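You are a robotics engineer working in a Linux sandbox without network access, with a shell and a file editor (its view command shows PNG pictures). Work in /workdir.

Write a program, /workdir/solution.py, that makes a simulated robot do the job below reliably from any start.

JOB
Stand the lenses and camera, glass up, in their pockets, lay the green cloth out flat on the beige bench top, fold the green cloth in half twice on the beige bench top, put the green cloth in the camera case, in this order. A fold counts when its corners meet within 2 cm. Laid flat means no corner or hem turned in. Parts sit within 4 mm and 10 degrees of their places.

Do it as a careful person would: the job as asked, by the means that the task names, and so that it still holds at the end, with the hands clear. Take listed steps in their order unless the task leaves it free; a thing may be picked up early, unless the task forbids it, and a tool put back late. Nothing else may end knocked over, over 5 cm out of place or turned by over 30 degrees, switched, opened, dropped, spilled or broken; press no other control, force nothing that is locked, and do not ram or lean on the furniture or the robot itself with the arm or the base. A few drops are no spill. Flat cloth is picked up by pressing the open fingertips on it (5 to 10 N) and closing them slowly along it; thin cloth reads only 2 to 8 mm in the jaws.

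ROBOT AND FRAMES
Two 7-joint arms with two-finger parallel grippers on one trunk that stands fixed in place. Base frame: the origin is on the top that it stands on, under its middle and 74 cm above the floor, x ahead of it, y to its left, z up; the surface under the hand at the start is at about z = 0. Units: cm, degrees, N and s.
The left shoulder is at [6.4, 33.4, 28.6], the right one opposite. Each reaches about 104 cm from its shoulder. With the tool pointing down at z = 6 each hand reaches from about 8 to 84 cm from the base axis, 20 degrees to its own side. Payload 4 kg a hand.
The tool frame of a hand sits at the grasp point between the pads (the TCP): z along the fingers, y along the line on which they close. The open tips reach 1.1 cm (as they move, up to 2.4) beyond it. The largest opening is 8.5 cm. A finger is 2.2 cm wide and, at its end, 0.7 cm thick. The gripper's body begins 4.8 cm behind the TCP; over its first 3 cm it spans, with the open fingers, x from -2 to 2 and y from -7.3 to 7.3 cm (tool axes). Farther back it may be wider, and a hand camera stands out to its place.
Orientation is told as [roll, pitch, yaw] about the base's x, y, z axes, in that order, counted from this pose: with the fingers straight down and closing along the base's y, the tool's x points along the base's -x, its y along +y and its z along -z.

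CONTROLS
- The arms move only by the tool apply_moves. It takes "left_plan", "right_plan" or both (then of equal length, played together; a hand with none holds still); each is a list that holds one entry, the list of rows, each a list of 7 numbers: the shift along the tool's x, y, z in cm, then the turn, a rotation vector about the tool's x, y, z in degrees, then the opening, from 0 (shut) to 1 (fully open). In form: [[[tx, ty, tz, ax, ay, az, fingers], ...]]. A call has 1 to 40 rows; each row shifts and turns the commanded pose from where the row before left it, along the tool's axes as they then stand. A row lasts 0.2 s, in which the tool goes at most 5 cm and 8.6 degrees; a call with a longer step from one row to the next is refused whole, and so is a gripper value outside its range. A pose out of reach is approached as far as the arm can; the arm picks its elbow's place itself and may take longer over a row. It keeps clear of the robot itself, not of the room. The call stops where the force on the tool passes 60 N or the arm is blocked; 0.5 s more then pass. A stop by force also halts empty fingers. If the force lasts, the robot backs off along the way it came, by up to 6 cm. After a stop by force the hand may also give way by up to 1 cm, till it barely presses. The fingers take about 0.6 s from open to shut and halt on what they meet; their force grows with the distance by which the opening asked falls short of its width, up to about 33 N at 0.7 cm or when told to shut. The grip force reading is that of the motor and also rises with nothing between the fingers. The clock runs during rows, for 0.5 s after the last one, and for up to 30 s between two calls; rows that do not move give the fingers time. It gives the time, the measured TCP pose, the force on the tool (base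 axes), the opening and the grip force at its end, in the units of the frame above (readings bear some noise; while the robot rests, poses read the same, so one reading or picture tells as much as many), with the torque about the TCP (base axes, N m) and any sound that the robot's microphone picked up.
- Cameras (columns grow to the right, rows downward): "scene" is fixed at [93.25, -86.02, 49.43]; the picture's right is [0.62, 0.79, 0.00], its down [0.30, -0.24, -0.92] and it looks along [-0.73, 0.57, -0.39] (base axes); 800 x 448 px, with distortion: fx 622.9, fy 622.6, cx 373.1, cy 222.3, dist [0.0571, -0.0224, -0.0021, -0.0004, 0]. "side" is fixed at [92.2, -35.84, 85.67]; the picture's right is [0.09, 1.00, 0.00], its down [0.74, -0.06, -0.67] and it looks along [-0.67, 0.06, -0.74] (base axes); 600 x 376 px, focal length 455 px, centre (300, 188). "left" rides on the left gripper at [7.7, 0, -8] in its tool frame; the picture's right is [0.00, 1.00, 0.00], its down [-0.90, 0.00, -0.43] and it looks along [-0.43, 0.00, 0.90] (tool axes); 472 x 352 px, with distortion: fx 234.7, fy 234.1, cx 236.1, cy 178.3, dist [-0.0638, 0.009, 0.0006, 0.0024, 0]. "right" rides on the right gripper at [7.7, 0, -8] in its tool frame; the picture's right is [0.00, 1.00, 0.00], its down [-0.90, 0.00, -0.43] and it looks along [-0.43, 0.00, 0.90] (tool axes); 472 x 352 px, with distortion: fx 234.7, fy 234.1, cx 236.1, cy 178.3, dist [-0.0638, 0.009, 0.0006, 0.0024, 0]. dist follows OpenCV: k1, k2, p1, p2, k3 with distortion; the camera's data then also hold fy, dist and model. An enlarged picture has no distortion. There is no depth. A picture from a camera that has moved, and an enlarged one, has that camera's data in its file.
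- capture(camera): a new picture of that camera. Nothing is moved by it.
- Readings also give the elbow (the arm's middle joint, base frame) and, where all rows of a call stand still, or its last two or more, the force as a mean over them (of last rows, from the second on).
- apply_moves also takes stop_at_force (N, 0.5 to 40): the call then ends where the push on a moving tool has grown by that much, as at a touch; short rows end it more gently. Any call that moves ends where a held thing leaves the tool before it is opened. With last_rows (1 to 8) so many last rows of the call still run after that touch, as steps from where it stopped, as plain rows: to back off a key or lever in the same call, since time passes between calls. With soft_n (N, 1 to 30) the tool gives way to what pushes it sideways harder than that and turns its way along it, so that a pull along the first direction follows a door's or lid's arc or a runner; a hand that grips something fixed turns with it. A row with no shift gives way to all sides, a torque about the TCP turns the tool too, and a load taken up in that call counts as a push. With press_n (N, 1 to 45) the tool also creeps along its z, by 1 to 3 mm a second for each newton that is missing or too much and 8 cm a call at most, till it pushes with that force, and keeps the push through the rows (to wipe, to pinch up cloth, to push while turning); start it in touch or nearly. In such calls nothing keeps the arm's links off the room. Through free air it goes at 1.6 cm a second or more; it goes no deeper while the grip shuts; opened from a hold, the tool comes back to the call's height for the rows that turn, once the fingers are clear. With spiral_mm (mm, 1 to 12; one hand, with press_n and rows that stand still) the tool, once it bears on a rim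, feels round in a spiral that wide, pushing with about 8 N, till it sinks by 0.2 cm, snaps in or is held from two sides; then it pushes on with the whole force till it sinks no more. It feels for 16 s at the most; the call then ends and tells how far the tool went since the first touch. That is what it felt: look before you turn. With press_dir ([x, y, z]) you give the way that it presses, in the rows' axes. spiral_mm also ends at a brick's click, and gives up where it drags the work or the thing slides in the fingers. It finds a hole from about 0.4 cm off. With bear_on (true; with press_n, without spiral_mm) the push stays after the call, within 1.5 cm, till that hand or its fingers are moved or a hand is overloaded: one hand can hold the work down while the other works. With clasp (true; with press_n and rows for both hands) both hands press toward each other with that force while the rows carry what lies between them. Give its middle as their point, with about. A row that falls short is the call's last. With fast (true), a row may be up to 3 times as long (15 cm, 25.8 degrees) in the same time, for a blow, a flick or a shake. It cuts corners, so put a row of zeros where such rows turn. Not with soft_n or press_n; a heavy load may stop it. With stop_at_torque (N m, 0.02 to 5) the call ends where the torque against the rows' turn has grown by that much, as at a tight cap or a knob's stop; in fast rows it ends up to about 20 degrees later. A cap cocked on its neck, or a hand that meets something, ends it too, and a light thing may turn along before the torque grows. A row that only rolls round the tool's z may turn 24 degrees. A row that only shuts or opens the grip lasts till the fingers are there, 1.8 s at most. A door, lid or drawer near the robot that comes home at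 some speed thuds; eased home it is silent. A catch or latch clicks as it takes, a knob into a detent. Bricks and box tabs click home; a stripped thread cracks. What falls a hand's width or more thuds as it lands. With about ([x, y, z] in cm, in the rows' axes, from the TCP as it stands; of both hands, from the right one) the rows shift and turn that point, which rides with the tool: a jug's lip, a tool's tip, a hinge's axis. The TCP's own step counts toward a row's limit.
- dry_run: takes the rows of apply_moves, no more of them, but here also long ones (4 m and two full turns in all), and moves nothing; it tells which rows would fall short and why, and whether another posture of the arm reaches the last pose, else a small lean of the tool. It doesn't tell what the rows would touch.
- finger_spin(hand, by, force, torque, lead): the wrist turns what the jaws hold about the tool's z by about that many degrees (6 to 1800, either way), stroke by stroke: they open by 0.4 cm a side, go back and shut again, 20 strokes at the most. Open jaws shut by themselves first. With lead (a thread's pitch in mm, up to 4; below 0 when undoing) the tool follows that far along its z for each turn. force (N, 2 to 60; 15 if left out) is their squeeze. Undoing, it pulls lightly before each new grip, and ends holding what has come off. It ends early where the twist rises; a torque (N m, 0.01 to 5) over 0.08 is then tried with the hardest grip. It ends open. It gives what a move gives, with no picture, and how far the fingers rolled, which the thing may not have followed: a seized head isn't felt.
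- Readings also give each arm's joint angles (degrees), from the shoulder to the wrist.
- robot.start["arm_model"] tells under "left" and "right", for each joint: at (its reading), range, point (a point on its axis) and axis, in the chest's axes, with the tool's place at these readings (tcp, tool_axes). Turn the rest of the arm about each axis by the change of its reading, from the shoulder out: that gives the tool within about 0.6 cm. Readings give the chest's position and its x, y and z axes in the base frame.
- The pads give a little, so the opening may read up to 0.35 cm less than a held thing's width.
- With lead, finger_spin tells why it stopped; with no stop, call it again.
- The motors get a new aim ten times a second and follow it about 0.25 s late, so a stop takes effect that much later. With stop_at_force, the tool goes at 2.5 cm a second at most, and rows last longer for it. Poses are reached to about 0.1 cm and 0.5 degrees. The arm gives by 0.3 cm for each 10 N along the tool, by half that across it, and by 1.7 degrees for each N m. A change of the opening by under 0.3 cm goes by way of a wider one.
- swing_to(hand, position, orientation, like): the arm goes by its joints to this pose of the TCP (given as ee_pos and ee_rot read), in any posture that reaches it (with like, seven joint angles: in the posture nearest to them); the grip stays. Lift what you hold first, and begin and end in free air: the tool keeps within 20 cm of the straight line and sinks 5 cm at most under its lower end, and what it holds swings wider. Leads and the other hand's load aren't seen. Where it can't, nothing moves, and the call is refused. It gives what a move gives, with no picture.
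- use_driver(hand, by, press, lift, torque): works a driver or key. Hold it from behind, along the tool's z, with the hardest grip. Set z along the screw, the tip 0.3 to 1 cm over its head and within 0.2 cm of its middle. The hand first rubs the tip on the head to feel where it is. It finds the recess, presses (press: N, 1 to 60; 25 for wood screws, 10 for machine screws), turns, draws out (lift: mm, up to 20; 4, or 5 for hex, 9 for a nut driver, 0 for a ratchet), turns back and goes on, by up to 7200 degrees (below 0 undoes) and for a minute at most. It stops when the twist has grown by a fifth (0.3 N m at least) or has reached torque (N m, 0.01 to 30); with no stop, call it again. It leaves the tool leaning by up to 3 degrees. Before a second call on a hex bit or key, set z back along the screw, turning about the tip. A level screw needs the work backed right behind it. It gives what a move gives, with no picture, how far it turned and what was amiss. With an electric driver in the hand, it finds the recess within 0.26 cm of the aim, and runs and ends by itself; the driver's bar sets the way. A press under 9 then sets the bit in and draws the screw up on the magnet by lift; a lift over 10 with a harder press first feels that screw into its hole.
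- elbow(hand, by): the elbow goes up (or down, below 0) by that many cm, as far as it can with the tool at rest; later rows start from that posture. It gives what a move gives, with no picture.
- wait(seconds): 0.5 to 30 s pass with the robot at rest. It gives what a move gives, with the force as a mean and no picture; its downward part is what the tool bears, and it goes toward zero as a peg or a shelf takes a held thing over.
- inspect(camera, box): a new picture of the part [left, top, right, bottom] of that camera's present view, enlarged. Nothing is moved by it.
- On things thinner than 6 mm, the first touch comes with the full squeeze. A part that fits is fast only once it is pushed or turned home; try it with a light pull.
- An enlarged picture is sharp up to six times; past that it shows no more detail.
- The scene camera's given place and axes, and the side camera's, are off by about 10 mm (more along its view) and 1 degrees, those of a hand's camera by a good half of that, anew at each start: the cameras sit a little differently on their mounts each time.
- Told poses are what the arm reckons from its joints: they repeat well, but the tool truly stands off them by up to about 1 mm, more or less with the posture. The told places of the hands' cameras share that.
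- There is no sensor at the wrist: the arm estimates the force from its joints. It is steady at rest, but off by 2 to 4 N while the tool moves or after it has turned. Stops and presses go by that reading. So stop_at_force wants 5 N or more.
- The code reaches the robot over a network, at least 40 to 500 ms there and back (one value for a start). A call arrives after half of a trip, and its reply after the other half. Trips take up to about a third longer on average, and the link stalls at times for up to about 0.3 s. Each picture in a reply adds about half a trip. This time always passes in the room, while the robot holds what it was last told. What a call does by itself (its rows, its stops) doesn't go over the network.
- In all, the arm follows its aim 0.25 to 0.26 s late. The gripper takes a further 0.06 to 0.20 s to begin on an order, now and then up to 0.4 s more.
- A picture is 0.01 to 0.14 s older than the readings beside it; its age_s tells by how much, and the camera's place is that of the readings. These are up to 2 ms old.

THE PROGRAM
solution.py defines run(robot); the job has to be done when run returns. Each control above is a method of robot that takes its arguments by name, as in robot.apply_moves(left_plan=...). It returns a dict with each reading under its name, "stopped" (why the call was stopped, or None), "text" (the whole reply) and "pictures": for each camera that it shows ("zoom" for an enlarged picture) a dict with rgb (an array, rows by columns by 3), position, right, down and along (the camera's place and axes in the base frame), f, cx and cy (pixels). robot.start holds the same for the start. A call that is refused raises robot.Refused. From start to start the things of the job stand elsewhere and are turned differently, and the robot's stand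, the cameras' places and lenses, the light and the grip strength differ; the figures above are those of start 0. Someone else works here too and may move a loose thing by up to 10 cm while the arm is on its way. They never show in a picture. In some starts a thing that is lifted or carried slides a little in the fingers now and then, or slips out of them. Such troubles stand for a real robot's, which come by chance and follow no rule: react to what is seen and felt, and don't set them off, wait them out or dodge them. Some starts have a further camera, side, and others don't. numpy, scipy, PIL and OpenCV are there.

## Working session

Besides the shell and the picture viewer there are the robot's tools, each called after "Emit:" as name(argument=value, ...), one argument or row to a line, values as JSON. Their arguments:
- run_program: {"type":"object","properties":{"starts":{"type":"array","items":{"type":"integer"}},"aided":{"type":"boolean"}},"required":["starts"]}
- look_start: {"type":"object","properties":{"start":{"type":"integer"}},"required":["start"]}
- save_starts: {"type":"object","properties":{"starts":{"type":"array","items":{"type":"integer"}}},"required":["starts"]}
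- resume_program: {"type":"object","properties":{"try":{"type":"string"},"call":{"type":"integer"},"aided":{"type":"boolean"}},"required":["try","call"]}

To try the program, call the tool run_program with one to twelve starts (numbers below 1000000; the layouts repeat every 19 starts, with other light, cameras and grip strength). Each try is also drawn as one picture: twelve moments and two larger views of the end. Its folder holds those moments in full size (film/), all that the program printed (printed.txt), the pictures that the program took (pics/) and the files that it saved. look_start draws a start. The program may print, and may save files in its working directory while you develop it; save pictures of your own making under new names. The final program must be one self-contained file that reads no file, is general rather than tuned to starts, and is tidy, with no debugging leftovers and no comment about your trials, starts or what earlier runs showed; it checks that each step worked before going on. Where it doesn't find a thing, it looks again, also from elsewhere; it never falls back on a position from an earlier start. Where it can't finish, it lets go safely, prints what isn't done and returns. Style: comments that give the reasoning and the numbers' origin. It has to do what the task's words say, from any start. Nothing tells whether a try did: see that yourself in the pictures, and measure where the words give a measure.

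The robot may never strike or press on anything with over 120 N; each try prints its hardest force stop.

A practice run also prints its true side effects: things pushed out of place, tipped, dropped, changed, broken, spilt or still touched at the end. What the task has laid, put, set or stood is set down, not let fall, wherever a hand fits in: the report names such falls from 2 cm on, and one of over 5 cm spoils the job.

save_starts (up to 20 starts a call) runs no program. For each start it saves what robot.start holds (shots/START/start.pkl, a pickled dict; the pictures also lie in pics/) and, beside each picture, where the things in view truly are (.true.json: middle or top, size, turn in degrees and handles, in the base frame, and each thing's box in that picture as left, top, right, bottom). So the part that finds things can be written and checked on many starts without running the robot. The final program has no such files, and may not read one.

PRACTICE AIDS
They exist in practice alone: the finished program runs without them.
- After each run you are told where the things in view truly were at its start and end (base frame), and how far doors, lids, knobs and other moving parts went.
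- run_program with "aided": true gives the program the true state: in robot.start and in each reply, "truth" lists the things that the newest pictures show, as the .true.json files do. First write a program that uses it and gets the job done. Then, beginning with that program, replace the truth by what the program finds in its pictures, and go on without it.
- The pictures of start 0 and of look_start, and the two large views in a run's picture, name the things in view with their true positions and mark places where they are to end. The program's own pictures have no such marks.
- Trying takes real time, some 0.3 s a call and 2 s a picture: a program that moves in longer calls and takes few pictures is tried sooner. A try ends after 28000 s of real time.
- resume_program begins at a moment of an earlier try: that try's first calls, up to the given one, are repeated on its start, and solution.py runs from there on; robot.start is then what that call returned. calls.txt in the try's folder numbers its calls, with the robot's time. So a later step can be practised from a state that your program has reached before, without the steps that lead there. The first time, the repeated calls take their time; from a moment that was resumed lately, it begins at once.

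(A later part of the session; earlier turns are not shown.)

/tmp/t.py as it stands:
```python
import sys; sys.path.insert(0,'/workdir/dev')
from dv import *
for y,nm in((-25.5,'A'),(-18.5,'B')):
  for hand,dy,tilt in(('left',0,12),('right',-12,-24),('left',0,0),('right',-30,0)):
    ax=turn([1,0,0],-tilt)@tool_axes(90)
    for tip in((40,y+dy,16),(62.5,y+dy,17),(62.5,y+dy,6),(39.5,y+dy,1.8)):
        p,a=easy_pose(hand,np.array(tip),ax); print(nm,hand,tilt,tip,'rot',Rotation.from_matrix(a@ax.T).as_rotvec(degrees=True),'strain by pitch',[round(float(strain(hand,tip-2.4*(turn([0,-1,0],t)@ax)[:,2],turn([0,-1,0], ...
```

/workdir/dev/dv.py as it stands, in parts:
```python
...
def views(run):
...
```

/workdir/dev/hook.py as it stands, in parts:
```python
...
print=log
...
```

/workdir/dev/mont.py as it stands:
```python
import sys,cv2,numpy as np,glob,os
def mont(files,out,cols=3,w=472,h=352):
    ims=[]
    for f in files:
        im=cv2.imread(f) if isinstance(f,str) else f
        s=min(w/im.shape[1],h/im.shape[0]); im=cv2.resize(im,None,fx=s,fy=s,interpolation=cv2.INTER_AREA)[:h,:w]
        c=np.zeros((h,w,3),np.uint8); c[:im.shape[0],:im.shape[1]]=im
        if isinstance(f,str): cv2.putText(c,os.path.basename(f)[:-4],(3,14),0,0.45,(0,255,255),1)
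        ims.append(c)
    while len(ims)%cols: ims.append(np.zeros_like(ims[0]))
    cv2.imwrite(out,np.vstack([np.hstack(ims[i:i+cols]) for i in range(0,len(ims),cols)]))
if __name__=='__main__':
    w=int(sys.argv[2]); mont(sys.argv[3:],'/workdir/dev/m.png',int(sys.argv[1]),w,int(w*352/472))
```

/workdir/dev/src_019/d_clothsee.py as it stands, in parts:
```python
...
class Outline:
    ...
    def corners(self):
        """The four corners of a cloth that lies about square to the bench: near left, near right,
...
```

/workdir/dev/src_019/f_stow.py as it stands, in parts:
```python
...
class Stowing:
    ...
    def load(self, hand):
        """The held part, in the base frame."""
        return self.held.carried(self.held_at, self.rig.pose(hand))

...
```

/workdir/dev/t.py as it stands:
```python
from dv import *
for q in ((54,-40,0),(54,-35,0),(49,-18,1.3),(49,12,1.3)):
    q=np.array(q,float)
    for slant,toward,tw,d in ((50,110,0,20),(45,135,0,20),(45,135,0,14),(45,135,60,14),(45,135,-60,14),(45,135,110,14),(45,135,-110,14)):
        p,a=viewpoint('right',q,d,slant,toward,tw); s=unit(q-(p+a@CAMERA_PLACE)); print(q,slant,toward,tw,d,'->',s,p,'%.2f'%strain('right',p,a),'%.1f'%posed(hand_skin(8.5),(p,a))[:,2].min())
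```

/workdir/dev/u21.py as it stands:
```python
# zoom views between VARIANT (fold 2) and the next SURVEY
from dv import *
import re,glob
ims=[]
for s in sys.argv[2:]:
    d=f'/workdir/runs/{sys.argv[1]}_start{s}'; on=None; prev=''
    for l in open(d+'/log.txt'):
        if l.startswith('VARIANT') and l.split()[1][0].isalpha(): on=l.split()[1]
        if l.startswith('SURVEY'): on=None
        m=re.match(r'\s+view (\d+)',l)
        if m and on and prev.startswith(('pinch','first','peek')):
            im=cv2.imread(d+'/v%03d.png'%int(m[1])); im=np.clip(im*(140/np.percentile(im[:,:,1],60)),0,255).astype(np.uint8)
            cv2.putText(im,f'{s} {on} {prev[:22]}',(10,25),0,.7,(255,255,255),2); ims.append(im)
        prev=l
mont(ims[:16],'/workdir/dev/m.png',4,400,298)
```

View /workdir/dev/m.png

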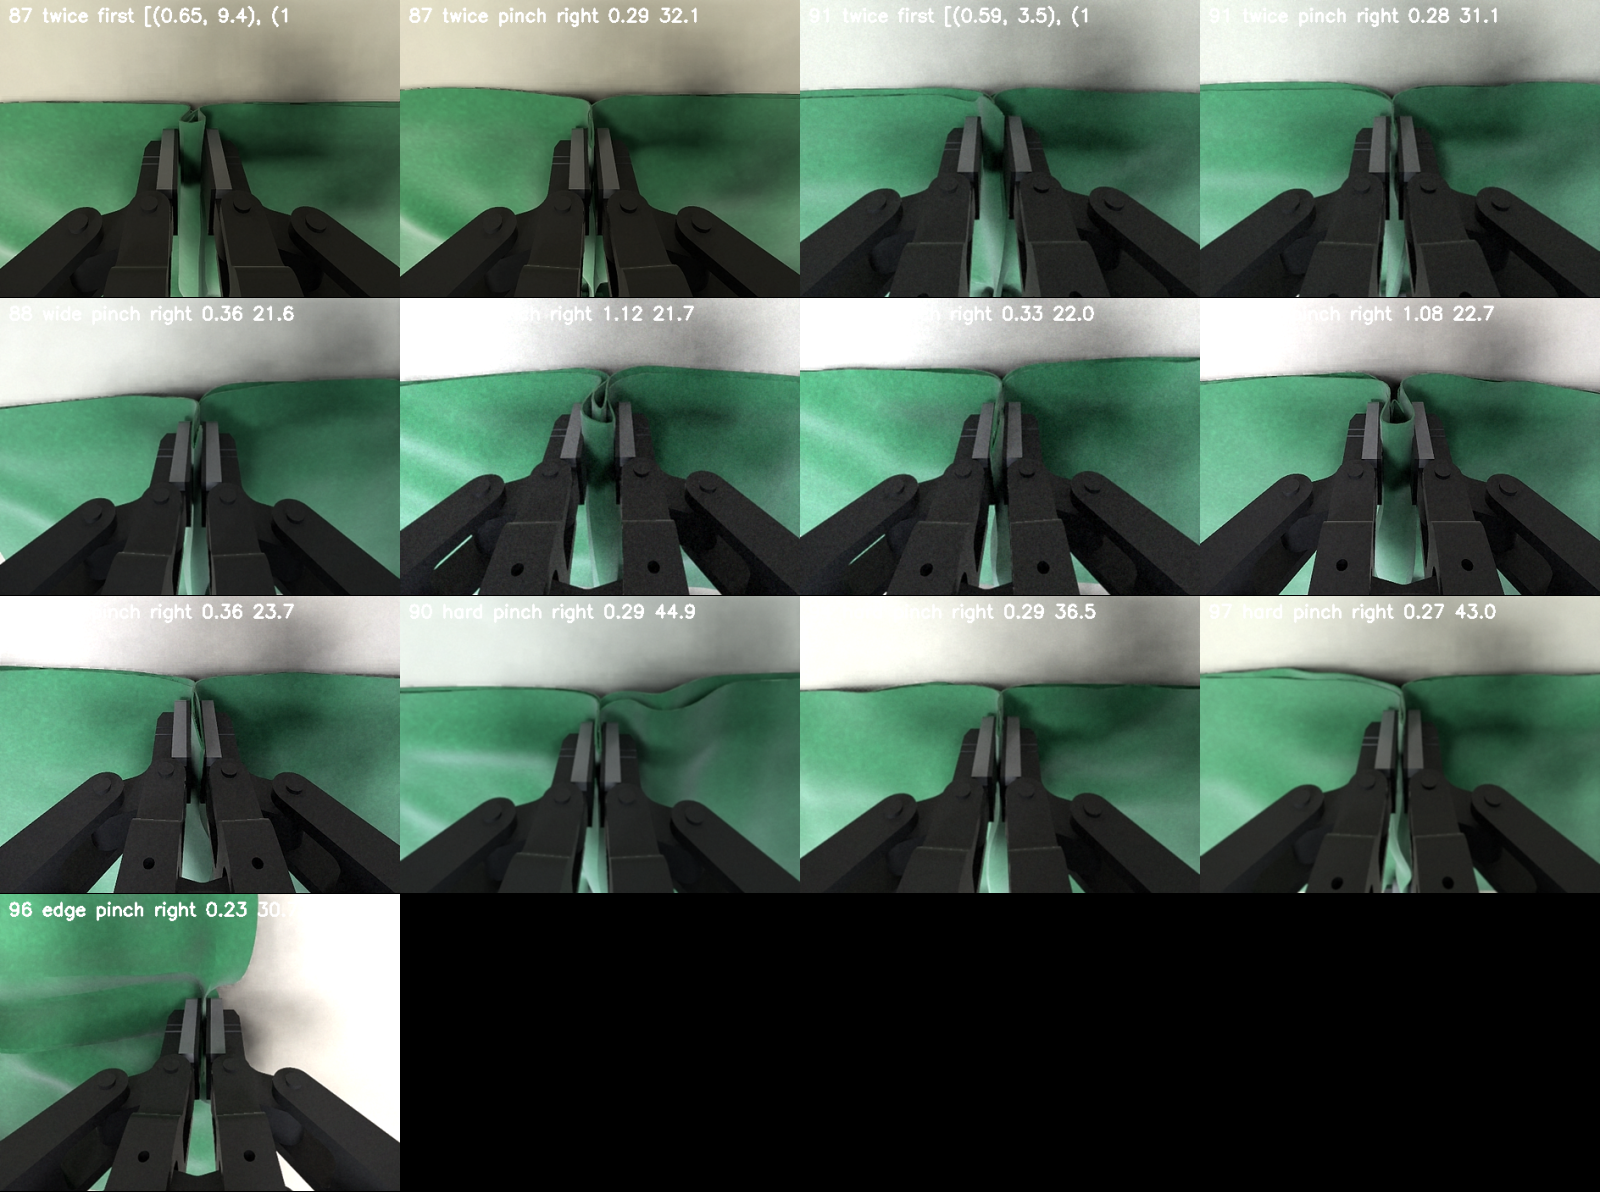

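```bash
cd /workdir/dev; sed 's/mont(ims\[:16\].*/ims=[ims[i] for i in (0,2,5,7,9,11)]; print(ims[0].shape); H,W=ims[0].shape[:2]; mont([cv2.resize(im[int(.17*H):int(.62*H),int(.3*W):int(.66*W)],(520,490),interpolation=cv2.INTER_CUBIC) for im in ims],"\/workdir\/dev\/m.png",3,520,490)/' u21.py > t.py; python3 t.py 020 87 91 88 92 95 90 94 97 96; sed -n '/VARIANT wide/,/HELD/p' ../runs/020_start95/log.txt | cut -c1-250 | grep -v "^take"
```

```text
(351, 472, 3)
VARIANT wide
   #89 228s/715 apply r [ 39.63 -46.     6.15] F[ 0. -0. -0.] w8.48 g0 el[ 26. -42.  65.] 
   view 25 right #90
shift_in [ 0.  0. -0.] 0.48 245.11
   #91 232s/722 apply l [ 31.35 -35.33   6.51] F[-2.  2. -2.] w8.53 g0 el[10. -1. 53.] 
   view 26 left #92
shift_in [ 0.  0. -0.] 0.34 203.47
   #93 234s/726 apply l [ 31.21 -35.46   2.28] F[-0.  3. -1.] w8.53 g0 el[ 9. -3. 50.] r [ 39.67 -45.85   1.78] F[-0. -2.  1.] w8.48 g0 el[ 29. -43.  62.] 
   #94 236s/742 apply l [ 31.33 -35.69   1.67] F[-2.  3.  8.] w8.44 g3 el[ 9. -3. 50.] 
   #95 238s/758 apply r [ 39.71 -45.87   1.28] F[-0.  0.  7.] w8.48 g3 el[ 30. -43.  62.] 
   #96 249s/888 apply l [ 30.82 -35.27   2.71] F[0. 2. 8.] w0.64 g4 el[ 9. -3. 51.] r [ 39.76 -45.96   2.62] F[-0. -2.  8.] w1.04 g23 el[ 29. -43.  63.] 
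regrip 0.64 3.7
   #97 251s/921 apply l [ 30.86 -35.17   2.74] F[-1.  1.  6.] w0.28 g22 el[ 9. -2. 51.] 
regrip 1.04 23.1
   #98 253s/941 apply r [ 39.68 -45.92   2.61] F[-0. -1.  6.] w1.08 g23 el[ 29. -43.  63.] 
   #99 254s/955 apply l [ 30.79 -34.85   3.25] F[-0.  2. -3.] w0.28 g23 el[ 9. -2. 52.] r [ 39.64 -45.9    3.62] F[ 0. -1. -2.] w1.08 g23 el[ 28. -42.  63.] 
pinch left 0.28 22.6 [ 31.67 -35.95   1.31]
pinch right 1.08 22.7 [ 39.66 -45.9    1.22]
   view 27 right #100
   #101 256s/974 apply r [ 39.64 -45.9    3.62] F[ 0. -0. -2.] w3.49 g0 el[ 28. -42.  63.] 
   #102 257s/990 apply r [ 39.69 -45.9    2.47] F[ 0. -1.  8.] w3.51 g0 el[ 29. -43.  63.] 
   #103 261s/1023 apply r [ 39.8  -45.87   2.61] F[ 1. -1.  6.] w0.36 g23 el[ 29. -42.  63.] 
   #104 262s/1030 apply r [ 39.65 -45.89   3.49] F[-0.  1. -2.] w0.36 g24 el[ 28. -42.  63.] 
pinch right 0.36 23.7 [ 39.66 -45.9    1.09]
   view 28 right #105
   #106 264s/1056 apply l [ 30.89 -34.79  19.4 ] F[-1.  2. -2.] w0.28 g23 el[12.  6. 60.] r [ 39.65 -45.97  19.87] F[-0. -1. -2.] w0.36 g23 el[ 16. -37.  69.] 
   #107 267s/1092 apply l [ 62.43 -24.65  19.15] F[-2.  1. -2.] w0.28 g23 el[41. 17. 45.] r [ 62.37 -38.67  19.75] F[ 0. -0. -1.] w0.36 g23 el[ 33. -35.  61.] 
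   zoom 1 quarter
CLOTH [[63.8, -41.1, 4.1], [63.2, -40.5, 4.7], [60.6, -41.2, 4.2], [64.7, -41.5, 6.2]] 21.7 0.05 
HELD hang [[62.42, -26.08, 17.22], [62.37, -38.67, 17.35]]
```

View /workdir/dev/m.png

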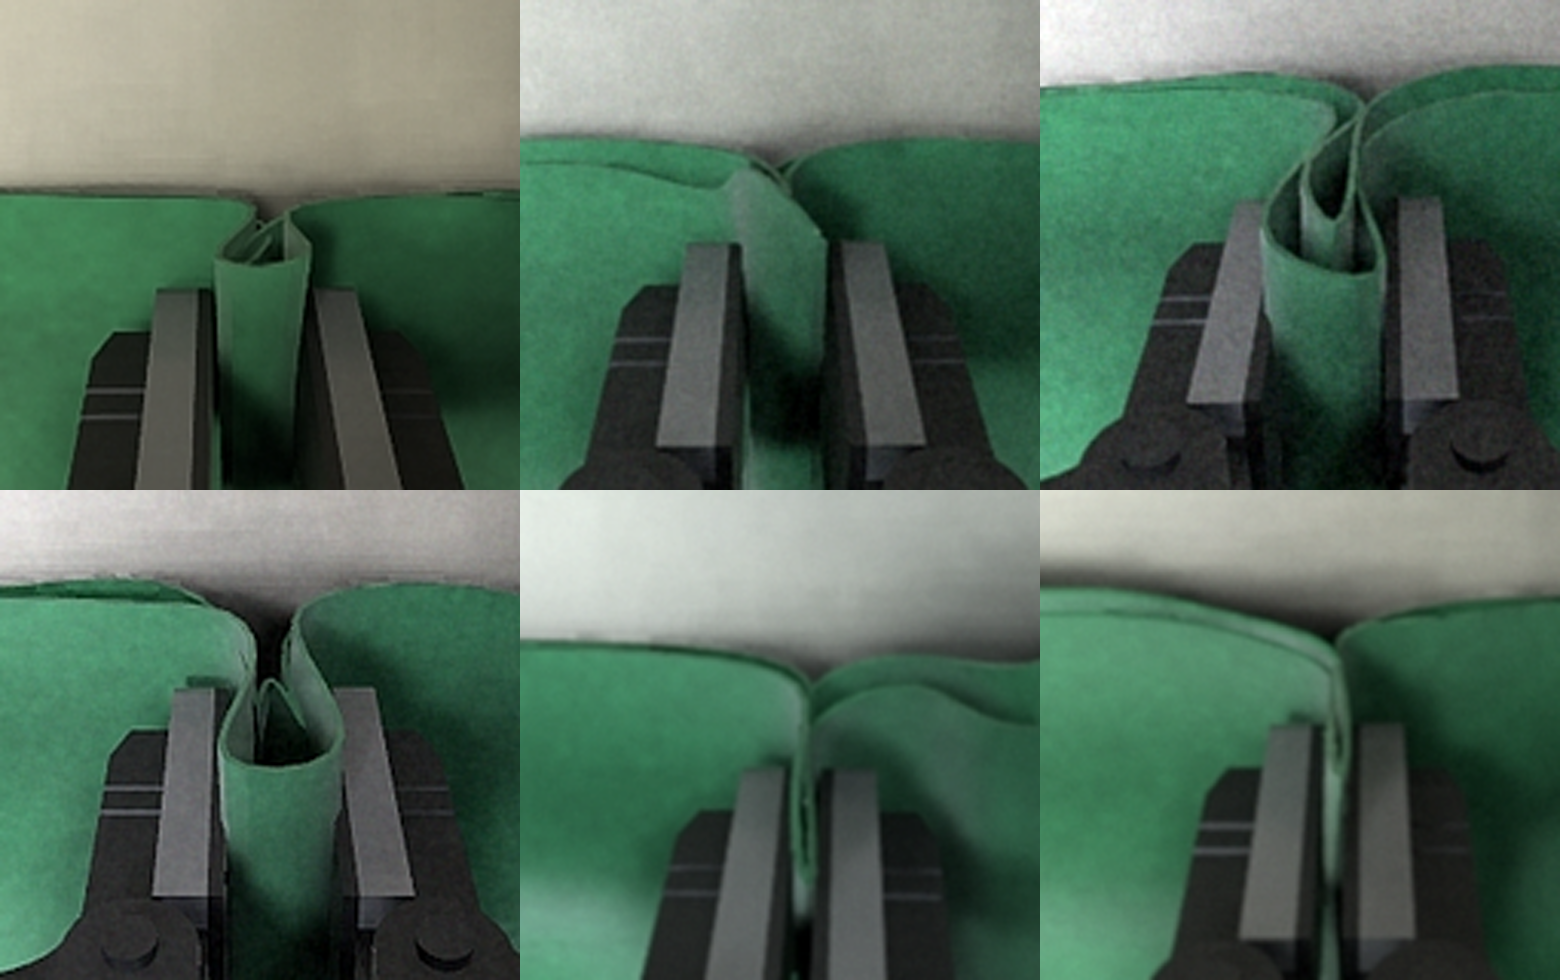

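```bash
cd /workdir/dev
python3 - <<'E'
import cv2,glob,numpy as np
from dv import *
fs=[glob.glob(f'/workdir/runs/020_start{s}/z0{k}_*.png')[0] for s,k in ((95,1),(96,1),(90,1),(90,2))]
ims=[cv2.imread(f) for f in fs]
V=views('020_start86'); ims.append(V[max(V)].rgb[:,:,::-1]); ims.append(cv2.imread('/workdir/start0/pics/000_scene.png'))
mont(ims,'m.png',3,520,380)
E
cat ../shots/0/pics/*scene.true.json 2>/dev/null | python3 -c "
import json,sys
d=json.load(sys.stdin)
for t in (d if isinstance(d,list) else d['things']):
    if 'bench' in t['name']: print(t)"; grep -A8 "stopped in row 17" ../runs/020_start86/log.txt | cut -c1-330 | head -5;  grep -B6 "stopped in row 17" ../runs/020_start86/log.txt | cut -c1-330 | head -8
```

```text
{'name': 'beige bench top', 'top': [16.5, -19.5, 0.0], 'size': [144.0, 80.0], 'yaw': 90.0}
   #110 294s/1066 apply l [ 41.7  -29.69   5.71] F[ 2. -1. -2.] w0.00 g34 el[25. -2. 42.] r [ 37.85 -59.72   5.61] F[-1. -0. -0.] w0.19 g44 el[ 22. -52.  62.] stopped in row 17 (left hand): the held thing left the tool; the commanded pose is now the measured one
Looking again: stopped in row 17 (left hand): the held thing left the tool; the commanded pose is now the measured one.
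   #111 296s/1075 apply l [ 41.75 -19.63  11.66] F[ 2. -3. -2.] w4.00 g0 el[24.  6. 55.] 
   #112 298s/1083 apply r [ 37.99 -59.71   5.7 ] F[-1. -0.  0.] w3.97 g0 el[ 22. -52.  63.] 
   #113 299s/1084 apply r [ 35.52 -59.71  14.72] F[2. 0. 0.] w3.97 g0 el[ 16. -47.  67.] 
   #106 284s/967 apply l [ 36.31 -26.86   2.53] F[ 3. -4.  6.] w0.16 g44 el[24. -1. 46.] r [ 33.98 -57.29   2.53] F[ 1. -1.  5.] w0.19 g44 el[ 23. -52.  62.] 
   #107 285s/978 apply l [ 36.22 -26.61   3.  ] F[ 2. -1. -3.] w0.16 g44 el[23. -1. 47.] r [ 33.97 -57.24   3.49] F[ 1. -0.  0.] w0.19 g44 el[ 22. -51.  63.] 
pinch left 0.16 44.4 [ 36.23 -26.61   0.6 ]
pinch right 0.19 44.0 [ 33.98 -57.24   1.09]
   #108 287s/1000 apply l [ 36.31 -26.58  22.09] F[ 2. -2. -2.] w0.16 g44 el[23.  2. 51.] r [ 34.02 -57.27  22.2 ] F[-0. -0. -0.] w0.19 g44 el[ 12. -42.  69.] 
   #109 290s/1031 apply l [ 60.55 -29.94  21.33] F[ 1. -1. -3.] w0.11 g44 el[21. -3. 44.] r [ 62.39 -60.48  22.19] F[-0. -1. -0.] w0.19 g43 el[ 33. -50.  56.] 
   #110 294s/1066 apply l [ 41.7  -29.69   5.71] F[ 2. -1. -2.] w0.00 g34 el[25. -2. 42.] r [ 37.85 -59.72   5.61] F[-1. -0. -0.] w0.19 g44 el[ 22. -52.  62.] stopped in row 17 (left hand): the held thing left the tool; the commanded pose is now the measured one
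Looking again: stopped in row 17 (left hand): the held thing left the tool; the commanded pose is now the measured one.
```

View /workdir/dev/m.png

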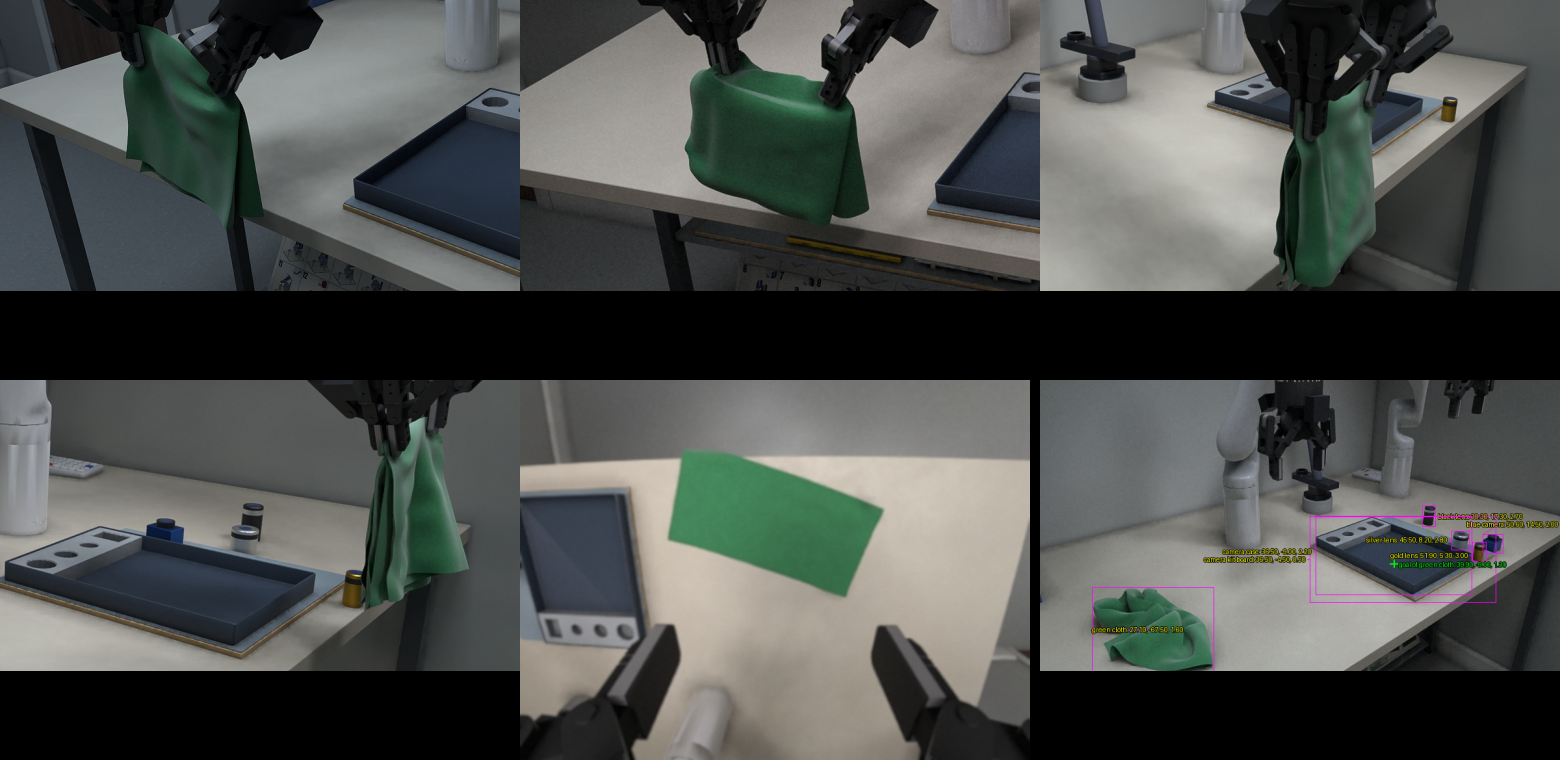

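```bash
cd /workdir; wc -l src/*.py; cat dev/b.sh; cat dev/exp12.py
```

```text
   419 src/a_rig.py
   210 src/b_case.py
   259 src/c_parts.py
   120 src/d_clothsee.py
   200 src/e_scene.py
   258 src/f_stow.py
   171 src/g_pinch.py
   319 src/h_cloth.py
    36 src/i_main.py
  1992 total
#!/bin/sh
cd /workdir; cat src/*.py dev/hook.py dev/resbase.py dev/exp$1.py > solution.py; shift; for a in "$@"; do echo "$a" >> solution.py; done; python3 -c "compile(open('solution.py').read(),'s','exec')"; date +%T

def _rep(self,tag):
    self.rig.call('capture',camera='scene'); t=cl()
    log('HELD',tag,[self.tip(h).round(2).tolist() for h in HANDS])
_G=Fingers
class Fingers(_G):
    MORE=0; AGAIN=0; LOOK=False
    def touch_down(self,pinches,poses):
        p=_G.touch_down(self,pinches,poses); return {h:v+self.MORE for h,v in p.items()}
    def peek(self):
        if self.LOOK: self.rig.look('right',box_points(self.tip('right')+UP,3.5))
    def close(self,pinches,pushes):
        rig=self.rig
        if self.AGAIN and min(p.opening for p in pinches.values())>4.5:
            self.sweep(pinches,pushes); log('first',[(rig.width(h),rig.squeeze(h)) for h in pinches]); self.peek()
            poses={}
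            for h in pinches:
                p,a=rig.pose(h); poses[h]=p+(tip_reach(0)-tip_reach(self.AGAIN))*a[:,2],a
            rig.move({h:[(*raised(rig.pose(h),0.2),1.2)] for h in pinches},rest=1)
            pinches={h:p._replace(opening=self.AGAIN) for h,p in pinches.items()}
            pushes=self.touch_down(pinches,poses)
        _G.close(self,pinches,pushes); self.peek()
_F=Folding
class Folding(_F):
    ROUNDS=30; last='heap'; n=0; m=0
    def hanging(self):
        self.hn=getattr(self,'hn',0)+1
        if self.last in('quarter','pack') and self.hn==2:
            zoom(self.rig,sum(map(self.fingers.tip,HANDS))/2-7*UP,22,tag=self.last); log('HELD','hang',[self.fingers.tip(h).round(2).tolist() for h in HANDS])
    def judge(self,o):
        f=self.fingers; f.MORE=f.AGAIN=f.LOOK=self.hn=0
        s=_F.judge(self,o); t=cl(); c,g=o.corners(); k=np.array(t['own_corners']); D=np.sort(length(k[:,None]-k),axis=1)
        log('SURVEY',self.last,'->',s,'miss %.1f'%(D[:,1].max() if self.last=='halve' else D.max()),'area %.0f'%o.area,'gaps',g,'sides',length(c-np.roll(c,-1,0)),'wav %.2f'%o.waviness(c),c[:,:2].round(1).tolist())
        if self.last in('quarter','pack') and D.max()<7:
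            z=1.3*(self.last=='pack'); q=at_height(c[FAR_RIGHT]+(-1,1,0),z)
            self.scene.look_at('right',q,20,45,135,points=q+circle(4.5,0,12))
            if self.last=='quarter': s=QUARTERED if D.max()<2.8 else 0
        if s==PACKED: s=0
        T=_t.time()-_T0
        if T>TMAX or s==0 and T>TMAX-(1000 if self.last in('quarter','pack') or not self.nearly_flat(o) else 600): raise SystemExit
        return s
    def shake_out(self,o):
        Folding.last='shake_out'; self.m+=1; self.RIGHT_YAW=(135,100)[(KEY//4+self.m)%2]; log('VARIANT',self.RIGHT_YAW); _F.shake_out(self,o)
    def quarter(self,outline):
        Folding.last='quarter'; rig,fingers=self.rig,self.fingers; fingers.LOOK=True
        v=('wide','edge','hard','twice')[(KEY+self.n)%4]; self.n+=1; log('VARIANT',v)
        c=outline.corners()[0]
        t=unit(c[NEAR_LEFT]+c[FAR_LEFT]-c[NEAR_RIGHT]-c[FAR_RIGHT]); trail=bearing(t); u=heading(trail+90)
        spine,hem=c[:2].mean(0),c[2:].mean(0); spine=spine+0.7*((hem-spine)@t)*t
        spine,hem=[end+((outline.beside(end).place-end)@u)*u for end in (spine,hem)]
        R=dict(wide=8.3,edge=5.5,hard=6.5,twice=5.5)[v]; fingers.MORE=7*(v=='hard'); fingers.AGAIN=4.0*(v=='twice'); total=R+fingers.AGAIN
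        pinches=[ridge_pinch(spine-2.2*u,trail,R),ridge_pinch(hem+2.2*u,trail,R)._replace(upright=True)]
        way=((CLOTH-total)/2,(self.edge_x-18,self.left_y-1.5,1.8))
        if v!='edge':
            self.draw_in(outline,pinches,(0.225,0.6),*way)
        else:
            pinches=[ridge_pinch(spine-2.2*u+0.3*t,trail,R),edge_pinch(hem+0.8*t,trail+90,3.0,drop=0.2)._replace(upright=True)]
            routes=self.routes([p.spot for p in pinches],*way)
            fingers.take(outline,{hand:pinch._replace(route=[(place,tr-route[0][1]) for place,tr in (*route[:3:2],route[-1])]*(hand=='left')) for pinch,(hand,route) in zip(pinches,routes.items())},(0.225,0.6))
            routes=self.routes([fingers.tip('left'),fingers.tip('right')-0.5*t],*way)
            ways={hand:[(place,turn(UP,tr-route[0][1])@rig.pose(hand)[1],tr) for place,tr in route] for hand,route in routes.items()}
            for i,(place,a,tr) in enumerate(ways['right']):
                k=(0,0,0,0,0.3,1,1,1)[i]
                ways['right'][i]=(place+(1-k)*1.65*UP+k*np.array([-2.2,0,0.5]),turn(heading(-90),40*k)@a,tr)
            fingers.carry({hand:steps[:1] for hand,steps in ways.items()},speed=12,rest=1); self.hanging()
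            fingers.carry({hand:steps[1:3] for hand,steps in ways.items()},rest=2); self.hanging()
            fingers.carry({hand:steps[3:] for hand,steps in ways.items()})
        self.middle=at_height(sum(map(fingers.tip,HANDS))/2+(CLOTH/4-total/2,0,0),0)
        fingers.release(HANDS,(2+total/7+0.3*max(total-6.5,0))*heading(180))
def _w(n):
    def f(self,*a):
        Folding.last=n; return getattr(_F,n)(self,*a)
    setattr(Folding,n,f)
for n in 'pack lay_again halve'.split(): _w(n)
def go(robot):
    global KEY
    for t in robot.start.get('truth',[]):
        if 'centre' in t: _TR[t['name']]=t
    KEY=layout()
    rig=Rig(robot); scene=Scene(rig); scene.get_bearings(); f=Folding(scene)
    f.run(); log('END',f.stage)
TMAX=2000
```

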